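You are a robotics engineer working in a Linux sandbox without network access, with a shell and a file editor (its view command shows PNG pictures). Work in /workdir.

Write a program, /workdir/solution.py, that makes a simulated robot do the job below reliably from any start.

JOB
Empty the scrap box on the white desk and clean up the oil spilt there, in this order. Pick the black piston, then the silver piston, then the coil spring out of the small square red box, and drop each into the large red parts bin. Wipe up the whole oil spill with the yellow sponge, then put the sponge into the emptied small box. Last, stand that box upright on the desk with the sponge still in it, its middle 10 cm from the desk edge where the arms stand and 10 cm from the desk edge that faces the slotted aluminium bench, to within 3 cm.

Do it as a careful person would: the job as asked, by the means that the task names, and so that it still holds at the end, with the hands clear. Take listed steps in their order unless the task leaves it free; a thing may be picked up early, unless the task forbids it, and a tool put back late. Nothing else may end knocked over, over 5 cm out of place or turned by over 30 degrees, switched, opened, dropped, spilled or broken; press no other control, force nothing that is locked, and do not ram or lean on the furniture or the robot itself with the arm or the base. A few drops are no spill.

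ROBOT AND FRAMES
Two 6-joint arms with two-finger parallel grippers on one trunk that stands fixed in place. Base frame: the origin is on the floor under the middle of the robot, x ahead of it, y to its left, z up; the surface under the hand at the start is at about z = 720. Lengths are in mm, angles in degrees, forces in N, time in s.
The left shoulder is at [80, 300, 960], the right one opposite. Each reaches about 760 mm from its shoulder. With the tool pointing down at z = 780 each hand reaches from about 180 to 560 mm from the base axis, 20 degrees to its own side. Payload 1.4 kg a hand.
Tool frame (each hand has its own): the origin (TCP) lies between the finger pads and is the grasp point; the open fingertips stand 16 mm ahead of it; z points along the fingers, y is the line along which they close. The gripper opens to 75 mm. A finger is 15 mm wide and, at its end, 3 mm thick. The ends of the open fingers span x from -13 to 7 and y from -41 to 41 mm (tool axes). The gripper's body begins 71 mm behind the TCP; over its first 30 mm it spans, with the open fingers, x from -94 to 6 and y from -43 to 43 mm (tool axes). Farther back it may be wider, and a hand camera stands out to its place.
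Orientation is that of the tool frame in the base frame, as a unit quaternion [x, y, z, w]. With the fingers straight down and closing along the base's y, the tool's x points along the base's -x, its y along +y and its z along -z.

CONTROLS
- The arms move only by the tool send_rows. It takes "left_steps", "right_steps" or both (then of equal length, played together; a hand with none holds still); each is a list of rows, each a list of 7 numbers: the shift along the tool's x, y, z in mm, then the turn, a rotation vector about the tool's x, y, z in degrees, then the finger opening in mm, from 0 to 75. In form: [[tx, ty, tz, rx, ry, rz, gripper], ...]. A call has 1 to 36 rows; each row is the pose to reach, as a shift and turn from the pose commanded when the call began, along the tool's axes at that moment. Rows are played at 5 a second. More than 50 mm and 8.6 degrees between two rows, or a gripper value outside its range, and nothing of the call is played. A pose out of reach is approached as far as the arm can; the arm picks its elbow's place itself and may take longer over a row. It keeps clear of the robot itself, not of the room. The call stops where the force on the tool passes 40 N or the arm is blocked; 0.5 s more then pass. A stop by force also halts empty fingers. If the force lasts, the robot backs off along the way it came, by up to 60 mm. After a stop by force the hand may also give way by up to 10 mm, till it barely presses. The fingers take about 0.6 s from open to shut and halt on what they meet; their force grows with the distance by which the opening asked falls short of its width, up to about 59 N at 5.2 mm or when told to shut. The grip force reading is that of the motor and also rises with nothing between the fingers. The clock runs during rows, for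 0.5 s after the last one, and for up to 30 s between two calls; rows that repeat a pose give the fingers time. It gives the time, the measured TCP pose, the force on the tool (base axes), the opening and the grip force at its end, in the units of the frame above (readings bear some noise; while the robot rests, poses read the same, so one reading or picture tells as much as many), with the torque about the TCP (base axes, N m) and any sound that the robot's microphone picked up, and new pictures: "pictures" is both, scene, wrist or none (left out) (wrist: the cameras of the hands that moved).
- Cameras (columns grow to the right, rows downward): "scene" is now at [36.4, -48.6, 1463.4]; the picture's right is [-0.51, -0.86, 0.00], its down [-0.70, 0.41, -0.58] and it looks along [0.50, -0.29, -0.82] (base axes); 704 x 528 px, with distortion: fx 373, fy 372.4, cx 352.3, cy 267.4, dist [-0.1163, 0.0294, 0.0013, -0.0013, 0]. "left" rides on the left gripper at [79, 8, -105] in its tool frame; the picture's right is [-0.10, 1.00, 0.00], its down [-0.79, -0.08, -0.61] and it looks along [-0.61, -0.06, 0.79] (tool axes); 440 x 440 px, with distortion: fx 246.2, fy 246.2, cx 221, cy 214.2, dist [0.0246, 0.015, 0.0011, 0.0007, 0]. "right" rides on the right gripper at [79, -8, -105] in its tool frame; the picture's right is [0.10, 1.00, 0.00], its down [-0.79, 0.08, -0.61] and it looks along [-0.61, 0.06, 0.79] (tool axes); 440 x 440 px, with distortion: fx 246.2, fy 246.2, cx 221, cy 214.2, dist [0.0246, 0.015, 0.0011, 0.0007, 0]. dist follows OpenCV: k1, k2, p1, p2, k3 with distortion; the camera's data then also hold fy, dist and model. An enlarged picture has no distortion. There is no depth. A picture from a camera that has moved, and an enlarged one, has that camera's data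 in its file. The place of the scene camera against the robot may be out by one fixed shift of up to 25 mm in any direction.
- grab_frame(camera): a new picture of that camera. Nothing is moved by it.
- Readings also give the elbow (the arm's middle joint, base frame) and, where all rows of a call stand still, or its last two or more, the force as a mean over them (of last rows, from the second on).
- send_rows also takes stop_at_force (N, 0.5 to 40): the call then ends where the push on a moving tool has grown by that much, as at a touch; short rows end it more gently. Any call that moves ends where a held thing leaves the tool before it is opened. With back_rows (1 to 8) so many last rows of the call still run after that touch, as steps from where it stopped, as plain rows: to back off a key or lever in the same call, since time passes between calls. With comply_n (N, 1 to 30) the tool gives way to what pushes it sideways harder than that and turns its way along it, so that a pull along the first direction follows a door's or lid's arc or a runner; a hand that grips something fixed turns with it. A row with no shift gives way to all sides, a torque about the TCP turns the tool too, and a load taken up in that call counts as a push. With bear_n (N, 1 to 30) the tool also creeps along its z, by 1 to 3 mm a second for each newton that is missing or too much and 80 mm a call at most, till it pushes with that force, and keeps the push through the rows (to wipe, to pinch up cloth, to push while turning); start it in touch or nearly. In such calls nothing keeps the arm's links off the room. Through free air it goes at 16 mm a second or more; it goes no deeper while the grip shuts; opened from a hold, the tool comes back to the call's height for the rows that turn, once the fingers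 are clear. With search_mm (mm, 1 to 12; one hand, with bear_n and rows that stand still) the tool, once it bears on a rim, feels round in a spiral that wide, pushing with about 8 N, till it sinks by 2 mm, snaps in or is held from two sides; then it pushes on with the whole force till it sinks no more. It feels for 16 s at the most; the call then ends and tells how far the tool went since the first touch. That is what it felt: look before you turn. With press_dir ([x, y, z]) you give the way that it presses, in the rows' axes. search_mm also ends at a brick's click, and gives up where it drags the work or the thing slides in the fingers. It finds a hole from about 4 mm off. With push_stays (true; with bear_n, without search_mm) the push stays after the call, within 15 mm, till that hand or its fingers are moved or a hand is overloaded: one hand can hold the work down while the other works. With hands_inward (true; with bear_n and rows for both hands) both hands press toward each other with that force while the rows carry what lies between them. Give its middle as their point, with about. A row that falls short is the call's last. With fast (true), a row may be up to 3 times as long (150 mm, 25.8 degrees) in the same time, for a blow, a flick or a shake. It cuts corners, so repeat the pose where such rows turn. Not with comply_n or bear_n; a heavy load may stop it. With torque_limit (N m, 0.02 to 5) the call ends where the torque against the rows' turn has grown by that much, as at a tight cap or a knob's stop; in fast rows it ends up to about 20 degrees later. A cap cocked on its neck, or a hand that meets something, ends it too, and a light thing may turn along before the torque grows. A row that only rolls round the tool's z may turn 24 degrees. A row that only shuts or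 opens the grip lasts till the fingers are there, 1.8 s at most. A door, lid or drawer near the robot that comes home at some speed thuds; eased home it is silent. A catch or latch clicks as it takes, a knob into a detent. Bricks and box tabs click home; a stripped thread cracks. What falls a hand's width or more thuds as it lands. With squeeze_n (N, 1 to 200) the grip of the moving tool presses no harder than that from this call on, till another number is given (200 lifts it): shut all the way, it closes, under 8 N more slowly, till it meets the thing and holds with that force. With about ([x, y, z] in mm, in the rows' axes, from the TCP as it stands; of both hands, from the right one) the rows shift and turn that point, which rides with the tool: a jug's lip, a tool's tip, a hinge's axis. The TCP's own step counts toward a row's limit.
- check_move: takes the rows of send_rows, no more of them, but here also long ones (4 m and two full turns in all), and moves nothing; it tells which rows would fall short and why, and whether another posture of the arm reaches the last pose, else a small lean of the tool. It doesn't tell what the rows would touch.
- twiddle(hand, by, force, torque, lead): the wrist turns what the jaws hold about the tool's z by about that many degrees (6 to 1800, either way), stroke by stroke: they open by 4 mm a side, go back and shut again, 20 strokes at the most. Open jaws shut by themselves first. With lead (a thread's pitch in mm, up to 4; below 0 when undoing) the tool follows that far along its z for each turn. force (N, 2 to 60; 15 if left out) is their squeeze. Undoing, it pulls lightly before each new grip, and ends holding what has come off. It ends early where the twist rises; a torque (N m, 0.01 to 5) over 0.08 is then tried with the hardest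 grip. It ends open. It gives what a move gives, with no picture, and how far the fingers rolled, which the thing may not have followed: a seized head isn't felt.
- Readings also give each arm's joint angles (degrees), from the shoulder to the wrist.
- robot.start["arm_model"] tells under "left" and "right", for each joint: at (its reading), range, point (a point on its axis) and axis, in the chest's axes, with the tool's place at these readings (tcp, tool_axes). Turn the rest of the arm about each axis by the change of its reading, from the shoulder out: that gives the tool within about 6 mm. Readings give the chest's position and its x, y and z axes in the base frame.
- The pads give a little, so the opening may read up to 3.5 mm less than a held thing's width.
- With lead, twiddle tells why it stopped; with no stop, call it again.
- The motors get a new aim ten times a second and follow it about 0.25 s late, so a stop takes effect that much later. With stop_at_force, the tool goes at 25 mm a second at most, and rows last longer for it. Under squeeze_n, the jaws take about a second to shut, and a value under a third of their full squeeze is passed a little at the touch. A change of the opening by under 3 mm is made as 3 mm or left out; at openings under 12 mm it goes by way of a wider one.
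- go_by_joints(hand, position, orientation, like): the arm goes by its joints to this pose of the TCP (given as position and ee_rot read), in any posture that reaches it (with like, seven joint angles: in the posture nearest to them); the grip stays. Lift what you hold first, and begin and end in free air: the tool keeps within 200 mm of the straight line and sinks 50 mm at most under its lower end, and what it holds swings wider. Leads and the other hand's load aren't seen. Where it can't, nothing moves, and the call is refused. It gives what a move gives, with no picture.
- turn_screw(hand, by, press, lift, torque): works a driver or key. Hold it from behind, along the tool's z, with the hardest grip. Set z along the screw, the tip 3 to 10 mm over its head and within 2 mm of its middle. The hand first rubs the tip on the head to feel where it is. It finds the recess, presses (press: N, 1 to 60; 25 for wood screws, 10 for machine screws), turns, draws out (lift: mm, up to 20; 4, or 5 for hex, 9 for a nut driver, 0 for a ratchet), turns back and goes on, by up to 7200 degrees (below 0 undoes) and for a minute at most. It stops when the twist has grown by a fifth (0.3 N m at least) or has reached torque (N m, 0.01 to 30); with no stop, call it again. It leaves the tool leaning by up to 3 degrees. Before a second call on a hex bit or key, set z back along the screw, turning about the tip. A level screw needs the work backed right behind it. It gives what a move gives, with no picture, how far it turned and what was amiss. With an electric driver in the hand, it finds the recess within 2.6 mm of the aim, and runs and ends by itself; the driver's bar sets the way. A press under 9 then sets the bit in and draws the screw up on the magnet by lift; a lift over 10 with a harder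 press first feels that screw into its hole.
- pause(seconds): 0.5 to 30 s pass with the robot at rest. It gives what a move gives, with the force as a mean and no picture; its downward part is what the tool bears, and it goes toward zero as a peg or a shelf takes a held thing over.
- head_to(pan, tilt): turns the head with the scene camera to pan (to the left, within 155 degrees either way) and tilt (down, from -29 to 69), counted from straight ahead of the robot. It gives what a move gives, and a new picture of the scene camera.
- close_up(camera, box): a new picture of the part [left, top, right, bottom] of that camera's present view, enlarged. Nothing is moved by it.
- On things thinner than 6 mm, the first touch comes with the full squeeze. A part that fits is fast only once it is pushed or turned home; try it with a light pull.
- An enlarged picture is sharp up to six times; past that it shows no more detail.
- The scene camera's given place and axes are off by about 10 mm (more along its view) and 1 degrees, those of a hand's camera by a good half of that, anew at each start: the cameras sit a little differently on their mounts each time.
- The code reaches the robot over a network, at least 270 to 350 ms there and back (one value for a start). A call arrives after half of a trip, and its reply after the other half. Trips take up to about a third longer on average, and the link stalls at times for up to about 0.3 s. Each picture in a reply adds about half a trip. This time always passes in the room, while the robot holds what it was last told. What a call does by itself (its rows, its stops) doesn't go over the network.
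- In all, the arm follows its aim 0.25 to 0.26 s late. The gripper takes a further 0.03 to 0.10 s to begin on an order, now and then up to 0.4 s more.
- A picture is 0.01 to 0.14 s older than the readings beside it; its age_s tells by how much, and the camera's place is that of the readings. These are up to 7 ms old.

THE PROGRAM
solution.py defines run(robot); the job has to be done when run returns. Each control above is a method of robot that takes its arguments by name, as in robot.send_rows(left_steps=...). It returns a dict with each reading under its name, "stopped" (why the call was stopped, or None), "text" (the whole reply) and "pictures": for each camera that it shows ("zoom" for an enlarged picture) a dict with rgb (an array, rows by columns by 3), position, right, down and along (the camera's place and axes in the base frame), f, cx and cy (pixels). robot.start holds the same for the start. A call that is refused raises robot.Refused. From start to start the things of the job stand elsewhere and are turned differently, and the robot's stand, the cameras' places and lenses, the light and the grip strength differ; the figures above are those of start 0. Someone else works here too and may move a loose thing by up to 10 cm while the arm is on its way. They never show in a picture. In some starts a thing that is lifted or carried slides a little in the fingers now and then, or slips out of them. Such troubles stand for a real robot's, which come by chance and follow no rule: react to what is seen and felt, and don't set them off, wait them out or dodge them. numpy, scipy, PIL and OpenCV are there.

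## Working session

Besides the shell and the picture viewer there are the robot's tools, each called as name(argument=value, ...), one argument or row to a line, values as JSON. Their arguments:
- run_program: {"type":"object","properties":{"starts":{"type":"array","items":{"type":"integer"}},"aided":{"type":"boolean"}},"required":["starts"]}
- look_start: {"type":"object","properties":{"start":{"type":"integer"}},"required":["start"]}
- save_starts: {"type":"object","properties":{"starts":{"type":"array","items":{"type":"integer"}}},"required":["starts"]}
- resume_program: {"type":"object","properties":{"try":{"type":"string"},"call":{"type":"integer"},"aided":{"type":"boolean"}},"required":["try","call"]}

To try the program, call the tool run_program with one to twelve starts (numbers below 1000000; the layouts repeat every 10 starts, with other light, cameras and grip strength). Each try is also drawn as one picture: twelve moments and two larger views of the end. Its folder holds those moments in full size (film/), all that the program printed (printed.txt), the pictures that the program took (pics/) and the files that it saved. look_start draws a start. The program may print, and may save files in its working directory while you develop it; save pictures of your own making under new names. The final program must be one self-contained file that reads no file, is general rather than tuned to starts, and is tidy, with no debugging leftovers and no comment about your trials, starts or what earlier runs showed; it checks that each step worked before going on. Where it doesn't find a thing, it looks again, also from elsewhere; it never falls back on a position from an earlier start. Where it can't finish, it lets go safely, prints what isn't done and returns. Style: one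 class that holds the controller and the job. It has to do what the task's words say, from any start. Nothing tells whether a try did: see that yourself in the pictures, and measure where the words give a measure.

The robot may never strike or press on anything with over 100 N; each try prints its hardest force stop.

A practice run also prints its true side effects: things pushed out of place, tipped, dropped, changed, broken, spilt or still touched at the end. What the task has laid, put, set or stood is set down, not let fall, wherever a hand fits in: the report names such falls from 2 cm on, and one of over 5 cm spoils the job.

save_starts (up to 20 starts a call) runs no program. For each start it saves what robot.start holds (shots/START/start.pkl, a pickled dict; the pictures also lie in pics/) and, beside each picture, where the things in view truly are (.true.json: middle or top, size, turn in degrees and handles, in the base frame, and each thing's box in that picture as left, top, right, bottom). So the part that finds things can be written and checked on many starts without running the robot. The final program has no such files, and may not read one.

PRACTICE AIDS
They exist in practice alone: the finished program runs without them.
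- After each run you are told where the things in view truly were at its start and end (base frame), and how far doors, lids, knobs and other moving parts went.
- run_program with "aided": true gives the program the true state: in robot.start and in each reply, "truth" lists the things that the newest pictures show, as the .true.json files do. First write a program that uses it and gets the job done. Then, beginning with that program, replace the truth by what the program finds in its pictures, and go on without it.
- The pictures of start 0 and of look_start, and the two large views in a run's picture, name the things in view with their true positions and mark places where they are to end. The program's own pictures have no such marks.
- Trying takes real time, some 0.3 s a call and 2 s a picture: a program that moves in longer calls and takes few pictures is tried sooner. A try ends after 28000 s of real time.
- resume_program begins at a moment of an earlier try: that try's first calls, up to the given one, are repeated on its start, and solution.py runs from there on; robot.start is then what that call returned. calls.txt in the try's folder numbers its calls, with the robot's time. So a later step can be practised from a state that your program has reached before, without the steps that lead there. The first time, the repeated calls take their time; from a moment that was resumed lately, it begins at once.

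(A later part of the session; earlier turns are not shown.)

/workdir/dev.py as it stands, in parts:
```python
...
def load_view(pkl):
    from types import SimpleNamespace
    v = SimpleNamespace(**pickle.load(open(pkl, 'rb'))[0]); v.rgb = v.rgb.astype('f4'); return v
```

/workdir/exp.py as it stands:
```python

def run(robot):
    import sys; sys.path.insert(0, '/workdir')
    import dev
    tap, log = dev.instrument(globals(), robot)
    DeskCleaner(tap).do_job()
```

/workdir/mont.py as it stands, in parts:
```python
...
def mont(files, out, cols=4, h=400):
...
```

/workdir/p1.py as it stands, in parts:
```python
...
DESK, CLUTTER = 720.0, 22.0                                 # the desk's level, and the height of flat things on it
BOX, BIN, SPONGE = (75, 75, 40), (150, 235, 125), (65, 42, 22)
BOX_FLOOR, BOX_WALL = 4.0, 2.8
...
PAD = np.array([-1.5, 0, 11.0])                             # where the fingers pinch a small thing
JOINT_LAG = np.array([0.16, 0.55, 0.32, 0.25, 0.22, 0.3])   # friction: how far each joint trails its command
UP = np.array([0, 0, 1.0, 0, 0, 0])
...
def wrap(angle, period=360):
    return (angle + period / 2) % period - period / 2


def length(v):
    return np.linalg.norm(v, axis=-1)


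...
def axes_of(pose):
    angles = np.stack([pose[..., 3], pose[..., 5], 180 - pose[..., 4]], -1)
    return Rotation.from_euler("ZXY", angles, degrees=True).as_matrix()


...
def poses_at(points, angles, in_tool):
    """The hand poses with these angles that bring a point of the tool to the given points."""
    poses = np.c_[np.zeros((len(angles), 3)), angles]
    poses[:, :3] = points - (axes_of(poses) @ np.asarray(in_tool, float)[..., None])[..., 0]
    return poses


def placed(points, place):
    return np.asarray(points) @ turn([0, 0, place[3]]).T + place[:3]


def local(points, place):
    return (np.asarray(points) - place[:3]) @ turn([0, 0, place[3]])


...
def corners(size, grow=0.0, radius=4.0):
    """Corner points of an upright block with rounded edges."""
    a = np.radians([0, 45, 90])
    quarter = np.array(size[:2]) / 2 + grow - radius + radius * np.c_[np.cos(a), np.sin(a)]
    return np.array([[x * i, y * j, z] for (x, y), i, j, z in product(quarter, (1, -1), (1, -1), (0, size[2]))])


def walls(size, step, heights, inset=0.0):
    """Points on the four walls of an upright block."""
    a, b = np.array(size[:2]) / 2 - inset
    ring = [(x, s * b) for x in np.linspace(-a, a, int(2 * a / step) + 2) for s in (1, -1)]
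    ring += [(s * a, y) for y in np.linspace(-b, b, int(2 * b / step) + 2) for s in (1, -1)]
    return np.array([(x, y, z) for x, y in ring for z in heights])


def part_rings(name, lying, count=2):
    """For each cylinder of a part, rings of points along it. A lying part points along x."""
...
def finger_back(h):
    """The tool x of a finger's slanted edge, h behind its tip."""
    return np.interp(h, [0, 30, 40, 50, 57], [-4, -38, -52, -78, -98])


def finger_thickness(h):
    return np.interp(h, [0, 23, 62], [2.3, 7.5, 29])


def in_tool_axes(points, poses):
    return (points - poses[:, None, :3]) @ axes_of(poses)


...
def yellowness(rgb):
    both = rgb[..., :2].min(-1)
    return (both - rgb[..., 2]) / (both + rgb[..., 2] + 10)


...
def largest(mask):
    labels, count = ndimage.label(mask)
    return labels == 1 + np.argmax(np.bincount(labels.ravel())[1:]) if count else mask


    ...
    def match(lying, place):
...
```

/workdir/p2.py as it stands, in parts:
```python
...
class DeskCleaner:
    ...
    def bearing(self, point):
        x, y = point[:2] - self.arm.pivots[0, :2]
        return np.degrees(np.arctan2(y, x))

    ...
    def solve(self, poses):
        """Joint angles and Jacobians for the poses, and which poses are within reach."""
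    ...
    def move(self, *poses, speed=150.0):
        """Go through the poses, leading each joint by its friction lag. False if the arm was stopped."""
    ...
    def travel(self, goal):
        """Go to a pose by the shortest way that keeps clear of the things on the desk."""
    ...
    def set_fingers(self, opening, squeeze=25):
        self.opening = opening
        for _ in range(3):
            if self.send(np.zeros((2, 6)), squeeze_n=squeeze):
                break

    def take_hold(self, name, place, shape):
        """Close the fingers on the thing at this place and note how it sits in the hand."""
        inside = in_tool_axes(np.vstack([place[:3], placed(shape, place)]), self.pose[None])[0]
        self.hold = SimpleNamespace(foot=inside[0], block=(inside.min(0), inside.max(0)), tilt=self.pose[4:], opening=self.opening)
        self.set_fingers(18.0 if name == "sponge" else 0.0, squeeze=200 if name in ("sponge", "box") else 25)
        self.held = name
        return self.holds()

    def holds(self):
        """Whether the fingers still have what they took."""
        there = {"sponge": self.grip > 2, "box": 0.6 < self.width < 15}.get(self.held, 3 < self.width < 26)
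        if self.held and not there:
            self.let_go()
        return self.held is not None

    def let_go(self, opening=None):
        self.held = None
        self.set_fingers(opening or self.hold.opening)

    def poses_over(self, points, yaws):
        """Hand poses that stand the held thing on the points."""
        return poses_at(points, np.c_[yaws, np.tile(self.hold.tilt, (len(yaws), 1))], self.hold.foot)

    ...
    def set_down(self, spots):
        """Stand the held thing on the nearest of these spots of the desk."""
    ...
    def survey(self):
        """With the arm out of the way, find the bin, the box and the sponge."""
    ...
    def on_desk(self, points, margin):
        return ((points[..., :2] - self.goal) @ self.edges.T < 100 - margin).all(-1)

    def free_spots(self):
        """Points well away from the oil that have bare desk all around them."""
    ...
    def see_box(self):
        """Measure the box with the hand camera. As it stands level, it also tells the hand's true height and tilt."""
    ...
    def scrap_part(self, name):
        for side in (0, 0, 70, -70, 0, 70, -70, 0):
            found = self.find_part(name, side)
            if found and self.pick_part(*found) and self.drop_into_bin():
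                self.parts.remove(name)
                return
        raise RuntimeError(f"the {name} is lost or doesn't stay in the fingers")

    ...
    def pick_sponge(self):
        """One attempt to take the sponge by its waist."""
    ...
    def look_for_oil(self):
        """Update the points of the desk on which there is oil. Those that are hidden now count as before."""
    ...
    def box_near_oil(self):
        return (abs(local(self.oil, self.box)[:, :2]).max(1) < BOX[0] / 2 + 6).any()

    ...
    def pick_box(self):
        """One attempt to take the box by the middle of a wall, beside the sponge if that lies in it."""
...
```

View /workdir/tmp/m.png

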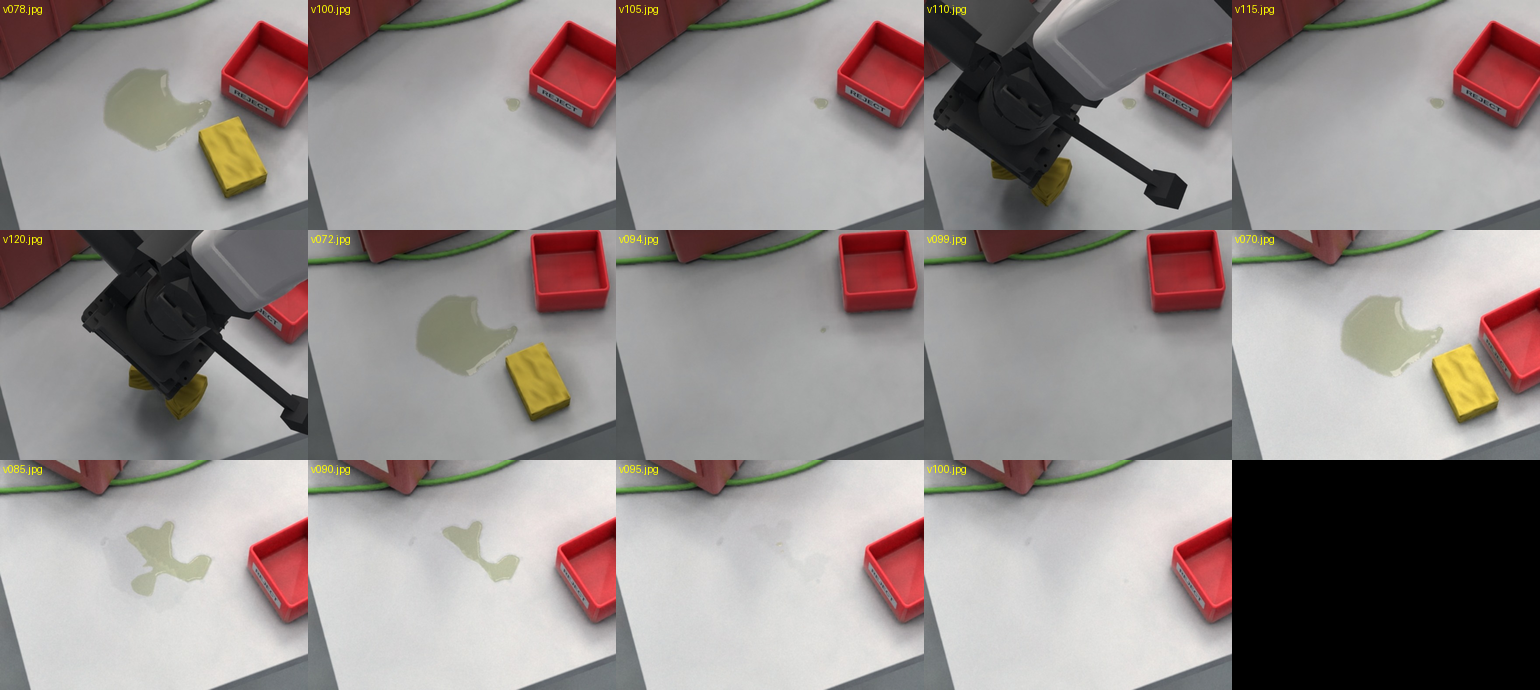

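```bash
cd /workdir && cat > tmp/an10.py <<'EOF'
import sys; sys.path.insert(0,'/workdir')
from p1 import *
import dev, pickle, mont
ims=[]
for f in ['008_start4/v095','008_start4/v100','008_start0/v094','008_start0/v099','008_start2/v115','008_start2/v078']:
    v=dev.load_view(f'runs/{f}.pkl'); t=yellowness(cv2.GaussianBlur(v.rgb,(0,0),1.5)); t-=np.median(t); ims.append(np.repeat(((t+0.02)/0.05*255).clip(0,255).astype('u1')[...,None],3,2))
mont.mont(ims,'tmp/m.png',3,280)
EOF
python3 tmp/an10.py
```

```text
(no output)
```

View /workdir/tmp/m.png

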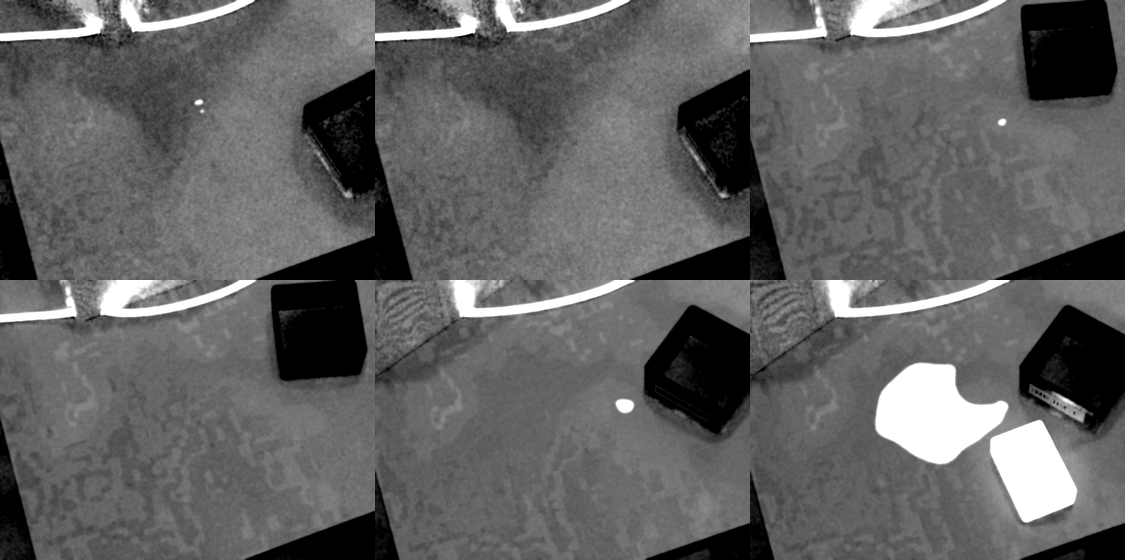

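```bash
cd /workdir && cat > ed.py <<'EOF'
class Ed:
    def __init__(s, f): s.f=f; s.s=open(f).read()
    def r(s, a, b):
        assert s.s.count(a)==1, (s.s.count(a), a); s.s=s.s.replace(a,b)
    def fn(s, name, new):
        """replace a whole function or method"""
        import re
        m=re.search(r'^( *)def %s\('%name, s.s, re.M); ind=m[1]
        rest=s.s[m.start():]
        e=re.search(r'\n\n+(?= {0,%d}\S)'%len(ind), rest)
        end=m.start()+(e.start() if e else len(rest.rstrip('\n')))
        s.s=s.s[:m.start()]+new.strip('\n')+s.s[end:] if new else s.s[:m.start()].rstrip('\n')+s.s[end:]
    def w(s): open(s.f,'w').write(s.s)
EOF
python3 - <<'EOF'
from ed import Ed
e=Ed('p1.py')
e.fn('finger_gap','''
def finger_gap(points, poses, opening, shutting=False):
    """For each pose, how far the fingers stay from the points, if need be while they shut."""
    x, y, z = np.moveaxis(in_tool_axes(points, poses), -1, 0)
    h, out = 16 - z, abs(y) - np.reshape(opening, (-1, 1)) / 2
    beyond = [x - 6.5, (finger_back(h) - x) * 0.6, -98 - x, (out - finger_thickness(h)) * 0.95, -h, h - 87]
    return np.max(beyond if shutting else [*beyond, -out], 0).min(1)
''')
e.r("+ 0.035) & desk","+ 0.025) & desk")
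e.w()
e=Ed('p2.py')
e.r('''        self.lag = np.zeros(6)                              # how far each joint's command is ahead of the joint
''','''        self.lag = None                                     # how far each joint's command is ahead of it, if known
''')
e.r('''        if reply["stopped"]:
            self.lag = np.zeros(6)''','''        if reply["stopped"]:
            self.lag = None''')
e.r('''            lags = [self.lag]
            for change in np.diff(joints, axis=0):
                lags.append(np.clip(lags[-1] + 10 * change, np.minimum(lags[-1], -JOINT_LAG), np.maximum(lags[-1], JOINT_LAG)))
''','''            lags = [np.zeros(6) if self.lag is None else self.lag]
            for change in np.diff(joints, axis=0):
                lags.append(np.clip(lags[-1] + 10 * change, -JOINT_LAG, JOINT_LAG))
''')
e.r('''            self.lag = np.clip((np.linalg.solve(jacobian[-1], behind) + lags[-1]) / 2, -2 * JOINT_LAG, 2 * JOINT_LAG)''',
'''            miss = np.linalg.solve(jacobian[-1], behind) - lags[-1]
            sag = miss if self.lag is None else np.clip(miss, -JOINT_LAG, JOINT_LAG) / 2
            self.lag = lags[-1] + miss - sag''')
e.fn('settle','''
    def settle(self, pose, speed=60.0, within=(3, 1.5, 4)):
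        """Get to a nearby pose, to within these distances along the tool's axes. False if the hand is held up."""
        for _ in range(3):
            off = self.pose - pose
            if (abs(off[:3] @ axes_of(pose)) < within).all() and length(off[3:]) < 2:
                break
            if not self.move(pose, speed=speed) or length((self.pose - pose)[:3]) > 10:
                return False
        return length((self.pose - pose)[:3]) < 7
''')
e.r('''        start, routes = self.pose, []
''','''        if self.lag is None:
            self.lift(15)
        start, routes = self.pose, []
''')
e.fn('lift','''
    def lift(self, height):
        goal = self.pose + height * UP
        for _ in range(3):
            if self.pose[2] < goal[2] - 5:
                self.move(goal, speed=70.0)
''')
e.r("self.oil[::5, :2]).min(1, initial=999) - 50)","self.spill[::5, :2]).min(1, initial=999) - 60)")
e.fn('home_in','''
    def home_in(self, pose, anchor, sight, offsets):
        """Come down toward a pose that is planned around a thing's place, sighting the thing at each offset from it.

        Returns the pose as corrected, or None if the thing has gone from its place or the hand was held up."""
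        inside, yaw = local(pose[:3], anchor), pose[3] - anchor[3]
        if not self.travel(pose + offsets[0]):
            return None
        for offset in offsets:
            for _ in range(3):
                place = sight() if self.settle(pose + offset) else None
                if place is None or length((place - anchor)[:2]) > 20 or abs(place[3] - anchor[3]) > 12:
                    return None
                before, pose = pose, np.r_[placed(inside, place), place[3] + yaw, pose[4:]]
                if length((pose - before)[:2]) < 4:
                    break
            self.settle(pose + offset)
        return pose
''')
e.r('''        return None if self.see_box() is None else self.box
''','''        return None if self.see_box() is None else self.box

    def rim(self):
        return placed(walls(BOX, 3, [BOX[2] - BOX_WALL / 2, BOX[2] / 2], BOX_WALL / 2), self.box)

    def leave_box(self):
        """Draw the fingers out over the box's rim. If the box comes along, set it back and free the fingers."""
        for _ in range(3):
            low, known = self.pose, (self.rise, self.slant, self.box)
            self.lift(17)
            if self.see_box() is None or self.rise[2] > known[0][2] - 9:
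                break
            self.rise, self.slant, self.box = known
            self.move(low, speed=30.0)
            self.let_go(None if self.held else max(self.width - 5, 8))
        self.lift(DESK + BOX[2] + 45 - self.pose[2])
''')
e.r("cylinders[-1][1] - 5]","cylinders[-1][1] - 6.5]")
e.r('''        options = np.array([[*placed(point, part.place), wrap(yaw), pitch, lean, width + spare, aside]
                            for point, width, yaws in holds for yaw, pitch, lean, (spare, aside) in
                            product(yaws, (0, 8, 16, 24, 32), (-21, -14, -7, 0, 7, 14, 21),
                                    ((6, 0), (8, 0), (10, 0), (13, 0), (8, 1.5), (8, -1.5)))])
        openings = options[:, 6]
        poses = poses_at(options[:, :3], options[:, 3:6], PAD + options[:, 7:] * [0, 1, 0])
''','''        jaws = ((6, 0, 0), (8, 0, 0), (10, 0, 0), (13, 0, 0), (8, 0, 1.5), (8, 0, -1.5), (10, 4, 0), (10, -3, 0))
        options = np.array([[*placed(point, part.place), wrap(yaw), pitch, lean, width + spare, *aside, 0]
                            for point, width, yaws in holds for yaw, pitch, lean, (spare, *aside) in
                            product(yaws, (0, 8, 16, 24, 32), (-21, -14, -7, 0, 7, 14, 21), jaws)])
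        openings = options[:, 6]
        poses = poses_at(options[:, :3], options[:, 3:6], PAD + options[:, 7:])
''')
e.r('''        rim = placed(walls(BOX, 3, [BOX[2] - BOX_WALL / 2, BOX[2] / 2], BOX_WALL / 2), self.box)
        gap = np.minimum(finger_gap(np.concatenate(points), poses, openings), finger_gap(rim, poses, openings) - BOX_WALL / 2)
        merit = (np.minimum(gap, 6) - 0.1 * abs(poses[:, 5]) - 0.03 * poses[:, 4] - 0.7 * raised
''','''        gap = np.min([finger_gap(points[0], poses, openings), finger_gap(self.rim(), poses, openings, True) - BOX_WALL / 2,
                      *(finger_gap(other, poses, openings, True) for other in points[1:])], 0)
        merit = (np.minimum(gap, 6) - 0.1 * abs(poses[:, 5]) - 0.03 * poses[:, 4] - 0.7 * raised - 0.35 * abs(options[:, 7])
''')
e.r('''        over_rim = DESK + BOX[2] + 32 - pose[2]
        pose = self.home_in(pose, *((self.box, self.sight_box) if in_box else (part.place, sight_part)), [over_rim, 16])
        if pose is not None:
            self.settle(pose, speed=30.0)
            self.take_hold(part.name, part.place, part_rings(part.name, part.lying).reshape(-1, 3))
        self.lift(max(DESK + BOX[2] + 48 - self.pose[2], 10))
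        return self.holds()
''','''        back = np.r_[-17 * axes_of(pose)[:, 2], 0, 0, 0]
        offsets = [back + (DESK + BOX[2] + 32 - pose[2] - back[2]) * UP, back]
        pose = self.home_in(pose, *((self.box, self.sight_box) if in_box else (part.place, sight_part)), offsets)
        if pose is not None and self.settle(pose, speed=30.0, within=(2.5, 2.5, 2.5)):
            self.take_hold(part.name, part.place, part_rings(part.name, part.lying).reshape(-1, 3))
        if in_box:
            self.leave_box()
        else:
            self.lift(50)
        return self.holds()
''')
e.r("self.lift(max(above[2] - self.pose[2], 0))","self.lift(above[2] - self.pose[2])")
e.r("DESK + 13], angles, PAD)","DESK + 14], angles, PAD)")
e.r('self.room(poses, 56, "sponge")','self.room(poses, 52, "sponge")')
e.r("self.set_fingers(56.0)","self.set_fingers(52.0)")
e.r('''self.sight_sponge, [55, 24])
        if pose is not None:
            self.settle(pose, speed=40.0)
''','''self.sight_sponge, [55 * UP, 22 * UP])
        if pose is not None and self.settle(pose, speed=40.0, within=(2.5, 3, 2.5)):
''')
e.r("corners(SPONGE) * [0.9, 1.05, 1])","corners(SPONGE) * [0.87, 1.05, 1])")
e.fn('plan_strokes','''
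    def plan_strokes(self):
        """Side-by-side strokes, as pairs of poses, that take the sponge over the most oil; and the oil they leave."""
        middle, plans = self.oil.mean(0), []
        for yaw in self.bearing(middle) + np.arange(-90, 91, 15):
            frame = np.r_[middle, yaw]
            across, along, _ = local(self.oil, frame).T
            span = max(np.ptp(across) - 16, 0)
            strokes, left, tight = [], np.ones(len(self.oil), bool), 0
            for lane in (across.min() + across.max() - span) / 2 + np.linspace(0, span, int(np.ceil(span / 26)) + 1):
                under = abs(across - lane) < 24
                if not under.any():
                    continue
                steps = np.arange(along[under].min() - 30, along[under].max() + 31, 4)
                points = placed([[lane, step, 0] for step in steps], frame)
                poses = self.poses_over(points, np.full(len(steps), yaw))
                room = self.room(poses, self.width)         # the sponge may brush the box, the hand may not
                fine = largest((room > -5) & (self.room(poses, self.width, "box") > 4) & self.on_desk(points, 22) & self.solve(poses)[2])
                tight += 1 - fine.mean()
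                if fine.sum() > 5:
                    strokes.append(poses[fine][[0, -1] if room[fine][0] > room[fine][-1] else [-1, 0]])
                    left &= ~(under & (along > steps[fine][0] - 12) & (along < steps[fine][-1] + 12))
            plans.append((left.sum() + 10 * tight + len(strokes) + abs(yaw - self.pose[3]) / 30, strokes, self.oil[left]))
        return min(plans, key=lambda plan: plan[0])[1:]
''')
e.fn('wipe','''
    def wipe(self, press):
        """Rub the sponge there and back along each stroke, aiming this far into the desk for a light press."""
        strokes, left = self.plan_strokes()
        for start, end in strokes:
            if self.travel(start + 18 * UP):
                self.move(start - press * UP, end - press * UP, speed=60.0)
                self.move(start - press * UP, start + 18 * UP, speed=60.0)
                self.lift(start[2] + 18 - self.pose[2])
            if not self.holds():
                return
        self.oil = left
''')
e.r("< BOX[0] / 2 + 6).any()","< BOX[0] / 2 + 8).any()")
e.fn('wipe_up','''
    def wipe_up(self):
        for attempt in range(10):
            self.survey()
            self.look_for_oil()
            if not len(self.oil):
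                return
            if self.box_near_oil():                         # lay the sponge down, then stand the box aside
                if self.holds() or self.pick_box():
                    self.set_down(self.free_spots())
            elif self.holds() or self.pick_sponge():
                self.wipe(press=7 + attempt / 2)
        raise RuntimeError("some oil doesn't come off")
''')
e.r('''        pose = self.home_in(poses[choice], self.box, self.sight_box, [48, 6])
        if pose is not None and self.holds():
            self.move(pose - UP, speed=30.0)
            self.let_go(46.0)
        self.lift(max(poses[choice][2] + 55 - self.pose[2], 5))
''','''        heights = np.arange(12.0)[:, None] * UP             # as low as the fingers have room to open
        lowest = heights[min((finger_gap(self.rim(), poses[choice] + heights, 45) < BOX_WALL / 2 + 2.5).sum(), 11)]
        if self.home_in(poses[choice], self.box, self.sight_box, [48 * UP, lowest]) is not None:
            self.let_go(45.0)
        self.leave_box()
''')
e.r('self.room(poses, 46, "box")','self.room(poses, 45, "box")')
e.r('''self.sight_box, [32, 8])
        if pose is not None:
            self.settle(pose, speed=30.0)
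''','''self.sight_box, [32 * UP, 8 * UP])
        if pose is not None and self.settle(pose, speed=30.0, within=(3, 3, 3)):
''')
e.w()
EOF
cat > summ.py <<'EOF'
import sys,re,glob,numpy as np,collections
np.set_printoptions(suppress=True, precision=0, linewidth=200)
for d in sys.argv[1:]:
    t=open(f'{d}/log.txt').read(); out=[]; n=0; last={}; held=None; w=0
    for l in t.split('\n'):
        m=re.match(r'  #(\d+)',l)
        if m:
            n=int(m[1])
            if 'stopped in' in l: out.append(f'STOP#{n}:'+re.search(r'\): (.{0,22})',l)[1].replace('the held thing left th','left'))
        m=re.match(r'take_hold\(([a-z ]*),.*True',l)
        if m: held=m[1]
        m=re.match(r'   TRUTH ([a-z ]*) \[(.*)\]',l)
        if m:
            p=np.array(m[2].split(),float); k=m[1]
            if k in last:
                dp=p-last[k]; nm={'large piston':'black piston','small piston':'silver piston','reject box':'box'}.get(k,k)
                if nm!=held and not(held=='box' and k=='sponge') and np.hypot(*dp[:2])>4 and (nm not in t[:t.find(f'  #{n} ')].split('scrap_part(',1)[-1] or True) and f'scrap_part({nm})' not in t[:t.find(f'  #{n} ')]: out.append(f'MOVED#{n}:{nm}{dp[:3]}')
            last[k]=p
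        m=re.match(r'(pick_part|drop_into_bin|pick_sponge|wipe|lower_into_box|pick_box|set_down|stray_spots|find_part|nudge)\(.*-> (.*)',l)
        if m:
            if m[1]=='find_part':
                if m[2]=='None': out.append(f'NOTFOUND#{n}')
                continue
            out.append({'pick_part':'P','drop_into_bin':'D','pick_sponge':'S','wipe':'W','lower_into_box':'L','pick_box':'B','set_down':'down','stray_spots':'stray','nudge':'nudge'}[m[1]]+(f'!#{n}' if m[2]=='False' else ''))
    print(d.split('/')[-1], n, ' '.join(out))
EOF
cat p1.py p2.py exp.py > solution.py; python3 -c "import solution"; python3 summ.py runs/008*
```

```text
008_start0 127 P D P D P D STOP#83:left S W W L B down
008_start2 157 P D P D P D S W W W W MOVED#117:box[  8. -22.   0.] W L L B down
008_start3 110 P D P D MOVED#73:coil spring[8. 1. 0.] MOVED#73:box[8. 1. 0.] MOVED#76:coil spring[19. -4.  0.] MOVED#76:box[15. -1.  0.] MOVED#77:box[-5.  3.  0.] MOVED#78:coil spring[-16.  -1.   0.] MOVED#78:box[-16.  -2.   0.] P!#78 P MOVED#99:box[248. 113.  94.] MOVED#100:box[ 5. -1.  5.] MOVED#104:box[ -23.   -6. -107.] D
008_start4 118 P D MOVED#41:coil spring[ 1. -4.  0.] MOVED#41:box[ 1. -5.  0.] P D P D S STOP#82:left W!#82 STOP#87:left W!#87 STOP#92:left W!#92 W L MOVED#112:box[ -36. -173.  156.] S!#113 S!#114 S!#115 S!#116 S!#117
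```

run_program(
  starts=[3,4,5,6,7,8],
  aided=true,
)

```text
start 3: the program ran to its end; ended at 390 s after 160 calls; force stops 0; side effects: none; picture: runs/009_start3/film.png
truly, at the start (base frame, mm): large piston middle [509.0, -269.0, 735.0], turned -102.0 degrees; parts bin middle [762.0, -130.0, 782.0], turned 14.0 degrees; small piston middle [534.0, -308.0, 735.0], turned -102.0 degrees; coil spring middle [541.0, -276.0, 732.0], turned -102.0 degrees; sponge middle [420.0, -220.0, 731.0]; reject box middle [521.0, -288.0, 740.0], turned -102.0 degrees; white desk top [620.0, -200.0, 720.0], turned -180.0 degrees; wide-bore barrel middle [424.0, 564.0, 816.0], turned 116.0 degrees; narrow-bore barrel middle [480.0, 564.0, 816.0], turned 79.0 degrees; wide-bore barrel middle [424.0, 620.0, 816.0], turned 5.0 degrees; wide-bore barrel middle [536.0, 564.0, 816.0], turned 42.0 degrees; narrow-bore barrel middle [480.0, 620.0, 816.0], turned -32.0 degrees; barrel tray middle [480.0, 620.0, 805.0], turned -180.0 degrees
truly, at the end (base frame, mm): parts bin middle [762.0, -130.0, 782.0], turned 14.0 degrees; sponge middle [464.0, -113.0, 735.0]; reject box middle [463.0, -121.0, 740.0], turned -97.0 degrees; white desk top [620.0, -200.0, 720.0], turned -180.0 degrees; wide-bore barrel middle [424.0, 564.0, 816.0], turned 116.0 degrees; narrow-bore barrel middle [480.0, 564.0, 816.0], turned 79.0 degrees; wide-bore barrel middle [424.0, 620.0, 816.0], turned 5.0 degrees; wide-bore barrel middle [536.0, 564.0, 816.0], turned 42.0 degrees; narrow-bore barrel middle [480.0, 620.0, 816.0], turned -32.0 degrees; barrel tray middle [480.0, 620.0, 805.0], turned -180.0 degrees; space bar middle [651.0, -570.0, 744.0], slid to -0.0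 (shut 0.0, open 2.0)
truly, parts that move: space bar slides from 0 (shut) to 2 (open) mm: -0 at the start, -0 to -0 on the way, -0 at the end; escape key slides from 0 (shut) to 2 (open) mm: -0 at the start, -0 to -0 on the way, -0 at the end; enter key slides from 0 (shut) to 2 (open) mm: -0 at the start, -0 to -0 on the way, -0 at the end
The job is done.

start 4: the program ran to its end; ended at 393 s after 154 calls; force stops 0; side effects: none; picture: runs/009_start4/film.png
truly, at the start (base frame, mm): large piston middle [348.0, -223.0, 735.0], turned -173.0 degrees; parts bin middle [622.0, -133.0, 784.0], turned -141.0 degrees; small piston middle [319.0, -260.0, 735.0], turned -173.0 degrees; coil spring middle [352.0, -256.0, 732.0], turned -173.0 degrees; sponge middle [320.0, -170.0, 731.0]; reject box middle [334.0, -241.0, 740.0], turned -173.0 degrees; white desk top [520.0, -150.0, 720.0], turned 180.0 degrees; wide-bore barrel middle [324.0, 614.0, 816.0], turned 116.0 degrees; narrow-bore barrel middle [380.0, 614.0, 816.0], turned 79.0 degrees; wide-bore barrel middle [436.0, 614.0, 816.0], turned 42.0 degrees; cap pusher middle [655.0, 417.0, 840.0], slid to 0.0 (shut 0.0, open 74.0); wide-bore barrel middle [324.0, 670.0, 816.0], turned 5.0 degrees; narrow-bore barrel middle [380.0, 670.0, 816.0], turned -32.0 degrees; barrel tray middle [380.0, 670.0, 805.0], turned 180.0 degrees; network cable middle [536.0, -78.0, 727.0]
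truly, at the end (base frame, mm): large piston middle [670.0, -107.0, 733.0], turned 146.0 degrees; parts bin middle [622.0, -133.0, 784.0], turned -141.0 degrees; coil spring middle [653.0, -91.0, 734.0], turned 130.0 degrees; sponge middle [361.0, -68.0, 735.0]; reject box middle [360.0, -66.0, 740.0], turned -172.0 degrees; white desk top [520.0, -150.0, 720.0], turned 180.0 degrees; space bar middle [551.0, -520.0, 744.0], slid to -0.0 (shut 0.0, open 2.0); sticky note middle [475.0, -659.0, 744.0], turned -89.0 degrees; laptop middle [569.0, -545.0, 736.0], turned -93.0 degrees; wide-bore barrel middle [436.0, 614.0, 816.0], turned 42.0 degrees; escape key middle [654.0, -404.0, 744.0], slid to -0.0 (shut 0.0, open 2.0); cap pusher middle [655.0, 417.0, 840.0], slid to 0.0 (shut 0.0, open 74.0); enter key middle [584.0, -650.0, 744.0], slid to -0.0 (shut 0.0, open 2.0); barrel tray middle [380.0, 670.0, 805.0], turned 180.0 degrees
truly, parts that move: cap pusher slides from 0 (shut) to 74 (open) mm: 0 at the start, 0 to 0 on the way, 0 at the end; space bar slides from 0 (shut) to 2 (open) mm: -0 at the start, -0 to -0 on the way, -0 at the end; escape key slides from 0 (shut) to 2 (open) mm: -0 at the start, -0 to -0 on the way, -0 at the end; enter key slides from 0 (shut) to 2 (open) mm: -0 at the start, -0 to -0 on the way, -0 at the end; laptop lid turns from 0 (shut) to 130 (open) degrees: 112 at the start, 112 to 112 on the way, 112 at the end
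The job is done.

start 5: the program ran to its end; ended at 360 s after 145 calls; force stops 0; side effects: none; picture: runs/009_start5/film.png
truly, at the start (base frame, mm): large piston middle [484.0, -317.0, 735.0], turned 98.0 degrees; parts bin middle [757.0, -109.0, 782.0], turned 166.0 degrees; small piston middle [447.0, -288.0, 735.0], turned 98.0 degrees; coil spring middle [451.0, -321.0, 732.0], turned 98.0 degrees; sponge middle [420.0, -220.0, 731.0]; reject box middle [466.0, -303.0, 740.0], turned 98.0 degrees; white desk top [620.0, -200.0, 720.0], turned -180.0 degrees; air shut-off valve middle [203.0, 545.0, 911.0], turned to 90.0 degrees (shut 0.0, open 90.0); wide-bore barrel middle [424.0, 564.0, 816.0], turned 116.0 degrees; narrow-bore barrel middle [480.0, 564.0, 816.0], turned 79.0 degrees; wide-bore barrel middle [424.0, 620.0, 816.0], turned 5.0 degrees; wide-bore barrel middle [536.0, 564.0, 816.0], turned 42.0 degrees; narrow-bore barrel middle [480.0, 620.0, 816.0], turned -32.0 degrees; barrel tray middle [480.0, 620.0, 805.0], turned -180.0 degrees
truly, at the end (base frame, mm): parts bin middle [757.0, -109.0, 782.0], turned 166.0 degrees; sponge middle [452.0, -117.0, 735.0]; reject box middle [454.0, -118.0, 740.0], turned 101.0 degrees; white desk top [620.0, -200.0, 720.0], turned -180.0 degrees; wide-bore barrel middle [424.0, 564.0, 816.0], turned 116.0 degrees; narrow-bore barrel middle [480.0, 564.0, 816.0], turned 79.0 degrees; wide-bore barrel middle [424.0, 620.0, 816.0], turned 5.0 degrees; wide-bore barrel middle [536.0, 564.0, 816.0], turned 42.0 degrees; narrow-bore barrel middle [480.0, 620.0, 816.0], turned -32.0 degrees; barrel tray middle [480.0, 620.0, 805.0], turned -180.0 degrees; space bar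 middle [651.0, -570.0, 744.0], slid to -0.0 (shut 0.0, open 2.0)
truly, parts that move: air shut-off valve turns from 0 (shut) to 90 (open) degrees: 90 at the start, 90 to 90 on the way, 90 at the end; space bar slides from 0 (shut) to 2 (open) mm: -0 at the start, -0 to -0 on the way, -0 at the end; escape key slides from 0 (shut) to 2 (open) mm: -0 at the start, -0 to -0 on the way, -0 at the end; enter key slides from 0 (shut) to 2 (open) mm: -0 at the start, -0 to -0 on the way, -0 at the end
The job is done.

start 6: the program ran to its end; ended at 15 s after 9 calls; force stops 0; side effects: none; picture: runs/009_start6/film.png
truly, at the start (base frame, mm): large piston middle [488.0, -324.0, 735.0], turned 127.0 degrees; parts bin middle [693.0, -255.0, 782.0], turned 1.0 degrees; small piston middle [442.0, -317.0, 735.0], turned 126.0 degrees; sponge middle [370.0, -220.0, 731.0]; reject box middle [466.0, -321.0, 740.0], turned 127.0 degrees; white desk top [570.0, -200.0, 720.0], turned -180.0 degrees; wide-bore barrel middle [374.0, 564.0, 816.0], turned 116.0 degrees; narrow-bore barrel middle [430.0, 564.0, 816.0], turned 79.0 degrees; wide-bore barrel middle [486.0, 564.0, 816.0], turned 42.0 degrees; wide-bore barrel middle [374.0, 620.0, 816.0], turned 5.0 degrees; narrow-bore barrel middle [430.0, 620.0, 816.0], turned -32.0 degrees; barrel tray middle [430.0, 620.0, 805.0], turned -180.0 degrees; wide-bore barrel middle [486.0, 620.0, 816.0], turned -69.0 degrees; cap pusher middle [705.0, 367.0, 840.0], slid to 0.0 (shut 0.0, open 74.0)
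truly, at the end (base frame, mm): large piston middle [488.0, -324.0, 735.0], turned 127.0 degrees; parts bin middle [693.0, -255.0, 782.0], turned 1.0 degrees; small piston middle [442.0, -317.0, 735.0], turned 126.0 degrees; coil spring middle [462.0, -344.0, 732.0], turned 126.0 degrees; sponge middle [370.0, -220.0, 731.0]; reject box middle [466.0, -321.0, 740.0], turned 127.0 degrees; white desk top [570.0, -200.0, 720.0], turned -180.0 degrees; wide-bore barrel middle [374.0, 564.0, 816.0], turned 116.0 degrees; narrow-bore barrel middle [430.0, 564.0, 816.0], turned 79.0 degrees; wide-bore barrel middle [486.0, 564.0, 816.0], turned 42.0 degrees; wide-bore barrel middle [374.0, 620.0, 816.0], turned 5.0 degrees; space bar middle [601.0, -570.0, 744.0], slid to -0.0 (shut 0.0, open 2.0); narrow-bore barrel middle [430.0, 620.0, 816.0], turned -32.0 degrees; barrel tray middle [430.0, 620.0, 805.0], turned -180.0 degrees; sticky note middle [526.0, -709.0, 744.0], turned -89.0 degrees; wide-bore barrel middle [486.0, 620.0, 816.0], turned -69.0 degrees
truly, parts that move: cap pusher slides from 0 (shut) to 74 (open) mm: 0 at the start, 0 to 0 on the way, 0 at the end; space bar slides from 0 (shut) to 2 (open) mm: -0 at the start, -0 to -0 on the way, -0 at the end
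Stopped, as the parts bin and the small box are not both in sight. Not done: look over the desk; drop the black piston into the parts bin; drop the silver piston into the parts bin; drop the coil spring into the parts bin; wipe up the oil; put the sponge into the small box; stand the small box at the desk's corner.

start 7: the program ran to its end; ended at 384 s after 148 calls; force stops 0; side effects: none; picture: runs/009_start7/film.png
truly, at the start (base frame, mm): large piston middle [326.0, -243.0, 735.0], turned 74.0 degrees; parts bin middle [654.0, -112.0, 782.0], turned -8.0 degrees; small piston middle [303.0, -202.0, 735.0], turned 74.0 degrees; coil spring middle [294.0, -234.0, 732.0], turned 74.0 degrees; sponge middle [320.0, -120.0, 731.0]; reject box middle [315.0, -223.0, 740.0], turned 74.0 degrees; white desk top [520.0, -100.0, 720.0], turned -180.0 degrees; space bar middle [551.0, -470.0, 744.0], slid to -0.0 (shut 0.0, open 2.0); escape key middle [654.0, -353.0, 744.0], slid to -0.0 (shut 0.0, open 2.0); laptop middle [569.0, -495.0, 736.0], turned -93.0 degrees; hex bolt middle [669.0, -180.0, 728.0], turned 160.0 degrees; network cable middle [536.0, -28.0, 727.0]; sticky note middle [476.0, -609.0, 744.0], turned -89.0 degrees; enter key middle [585.0, -599.0, 744.0], slid to -0.0 (shut 0.0, open 2.0); small piston middle [788.0, 292.0, 828.0], turned -180.0 degrees; large piston middle [788.0, 318.0, 828.0], turned -180.0 degrees
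truly, at the end (base frame, mm): parts bin middle [654.0, -112.0, 782.0], turned -8.0 degrees; sponge middle [362.0, -13.0, 735.0]; reject box middle [362.0, -14.0, 740.0], turned 75.0 degrees; white desk top [520.0, -100.0, 720.0], turned -180.0 degrees; space bar middle [551.0, -470.0, 744.0], slid to -0.0 (shut 0.0, open 2.0); sticky note middle [476.0, -609.0, 744.0], turned -89.0 degrees; laptop middle [569.0, -495.0, 736.0], turned -93.0 degrees; network cable middle [536.0, -28.0, 727.0]; small piston middle [788.0, 292.0, 828.0], turned -180.0 degrees; large piston middle [788.0, 318.0, 828.0], turned -180.0 degrees; enter key middle [585.0, -599.0, 744.0], slid to -0.0 (shut 0.0, open 2.0); escape key middle [654.0, -353.0, 744.0], slid to -0.0 (shut 0.0, open 2.0); small piston middle [814.0, 292.0, 828.0], turned -180.0 degrees; large piston middle [814.0, 318.0, 828.0], turned -180.0 degrees; barrel tray middle [380.0, 720.0, 805.0], turned -180.0 degrees; small piston middle [840.0, 292.0, 828.0], turned -180.0 degrees
truly, parts that move: space bar slides from 0 (shut) to 2 (open) mm: -0 at the start, -0 to -0 on the way, -0 at the end; escape key slides from 0 (shut) to 2 (open) mm: -0 at the start, -0 to -0 on the way, -0 at the end; enter key slides from 0 (shut) to 2 (open) mm: -0 at the start, -0 to -0 on the way, -0 at the end; laptop lid turns from 0 (shut) to 130 (open) degrees: 112 at the start, 112 to 112 on the way, 112 at the end
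The job is done.

start 8: the program ran to its end; ended at 11 s after 7 calls; force stops 0; side effects: none; picture: runs/009_start8/film.png
truly, at the start (base frame, mm): large piston middle [445.0, -304.0, 735.0], turned 81.0 degrees; parts bin middle [743.0, -130.0, 782.0], turned 147.0 degrees; small piston middle [418.0, -266.0, 735.0], turned 81.0 degrees; coil spring middle [413.0, -299.0, 732.0], turned 81.0 degrees; sponge middle [420.0, -170.0, 731.0]; reject box middle [432.0, -286.0, 740.0], turned 81.0 degrees; white desk top [620.0, -150.0, 720.0], turned -180.0 degrees; space bar middle [651.0, -520.0, 744.0], slid to -0.0 (shut 0.0, open 2.0); network cable middle [636.0, -78.0, 727.0]; escape key middle [754.0, -403.0, 744.0], slid to -0.0 (shut 0.0, open 2.0); laptop middle [669.0, -545.0, 736.0], turned -93.0 degrees
truly, at the end (base frame, mm): large piston middle [445.0, -304.0, 735.0], turned 81.0 degrees; parts bin middle [743.0, -130.0, 782.0], turned 147.0 degrees; small piston middle [418.0, -266.0, 735.0], turned 81.0 degrees; coil spring middle [413.0, -299.0, 732.0], turned 81.0 degrees; sponge middle [420.0, -170.0, 731.0]; reject box middle [432.0, -286.0, 740.0], turned 81.0 degrees; white desk top [620.0, -150.0, 720.0], turned -180.0 degrees; cap pusher middle [755.0, 417.0, 840.0], slid to 0.0 (shut 0.0, open 74.0); space bar middle [651.0, -520.0, 744.0], slid to -0.0 (shut 0.0, open 2.0); sticky note middle [576.0, -659.0, 744.0], turned -89.0 degrees
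truly, parts that move: space bar slides from 0 (shut) to 2 (open) mm: -0 at the start, -0 to -0 on the way, -0 at the end; escape key slides from 0 (shut) to 2 (open) mm: -0 at the start, -0 to -0 on the way, -0 at the end; cap pusher slides from 0 (shut) to 74 (open) mm: 0 at the start, 0 to 0 on the way, 0 at the end
Stopped, as the parts bin and the small box are not both in sight. Not done: look over the desk; drop the black piston into the parts bin; drop the silver piston into the parts bin; drop the coil spring into the parts bin; wipe up the oil; put the sponge into the small box; stand the small box at the desk's corner.
```

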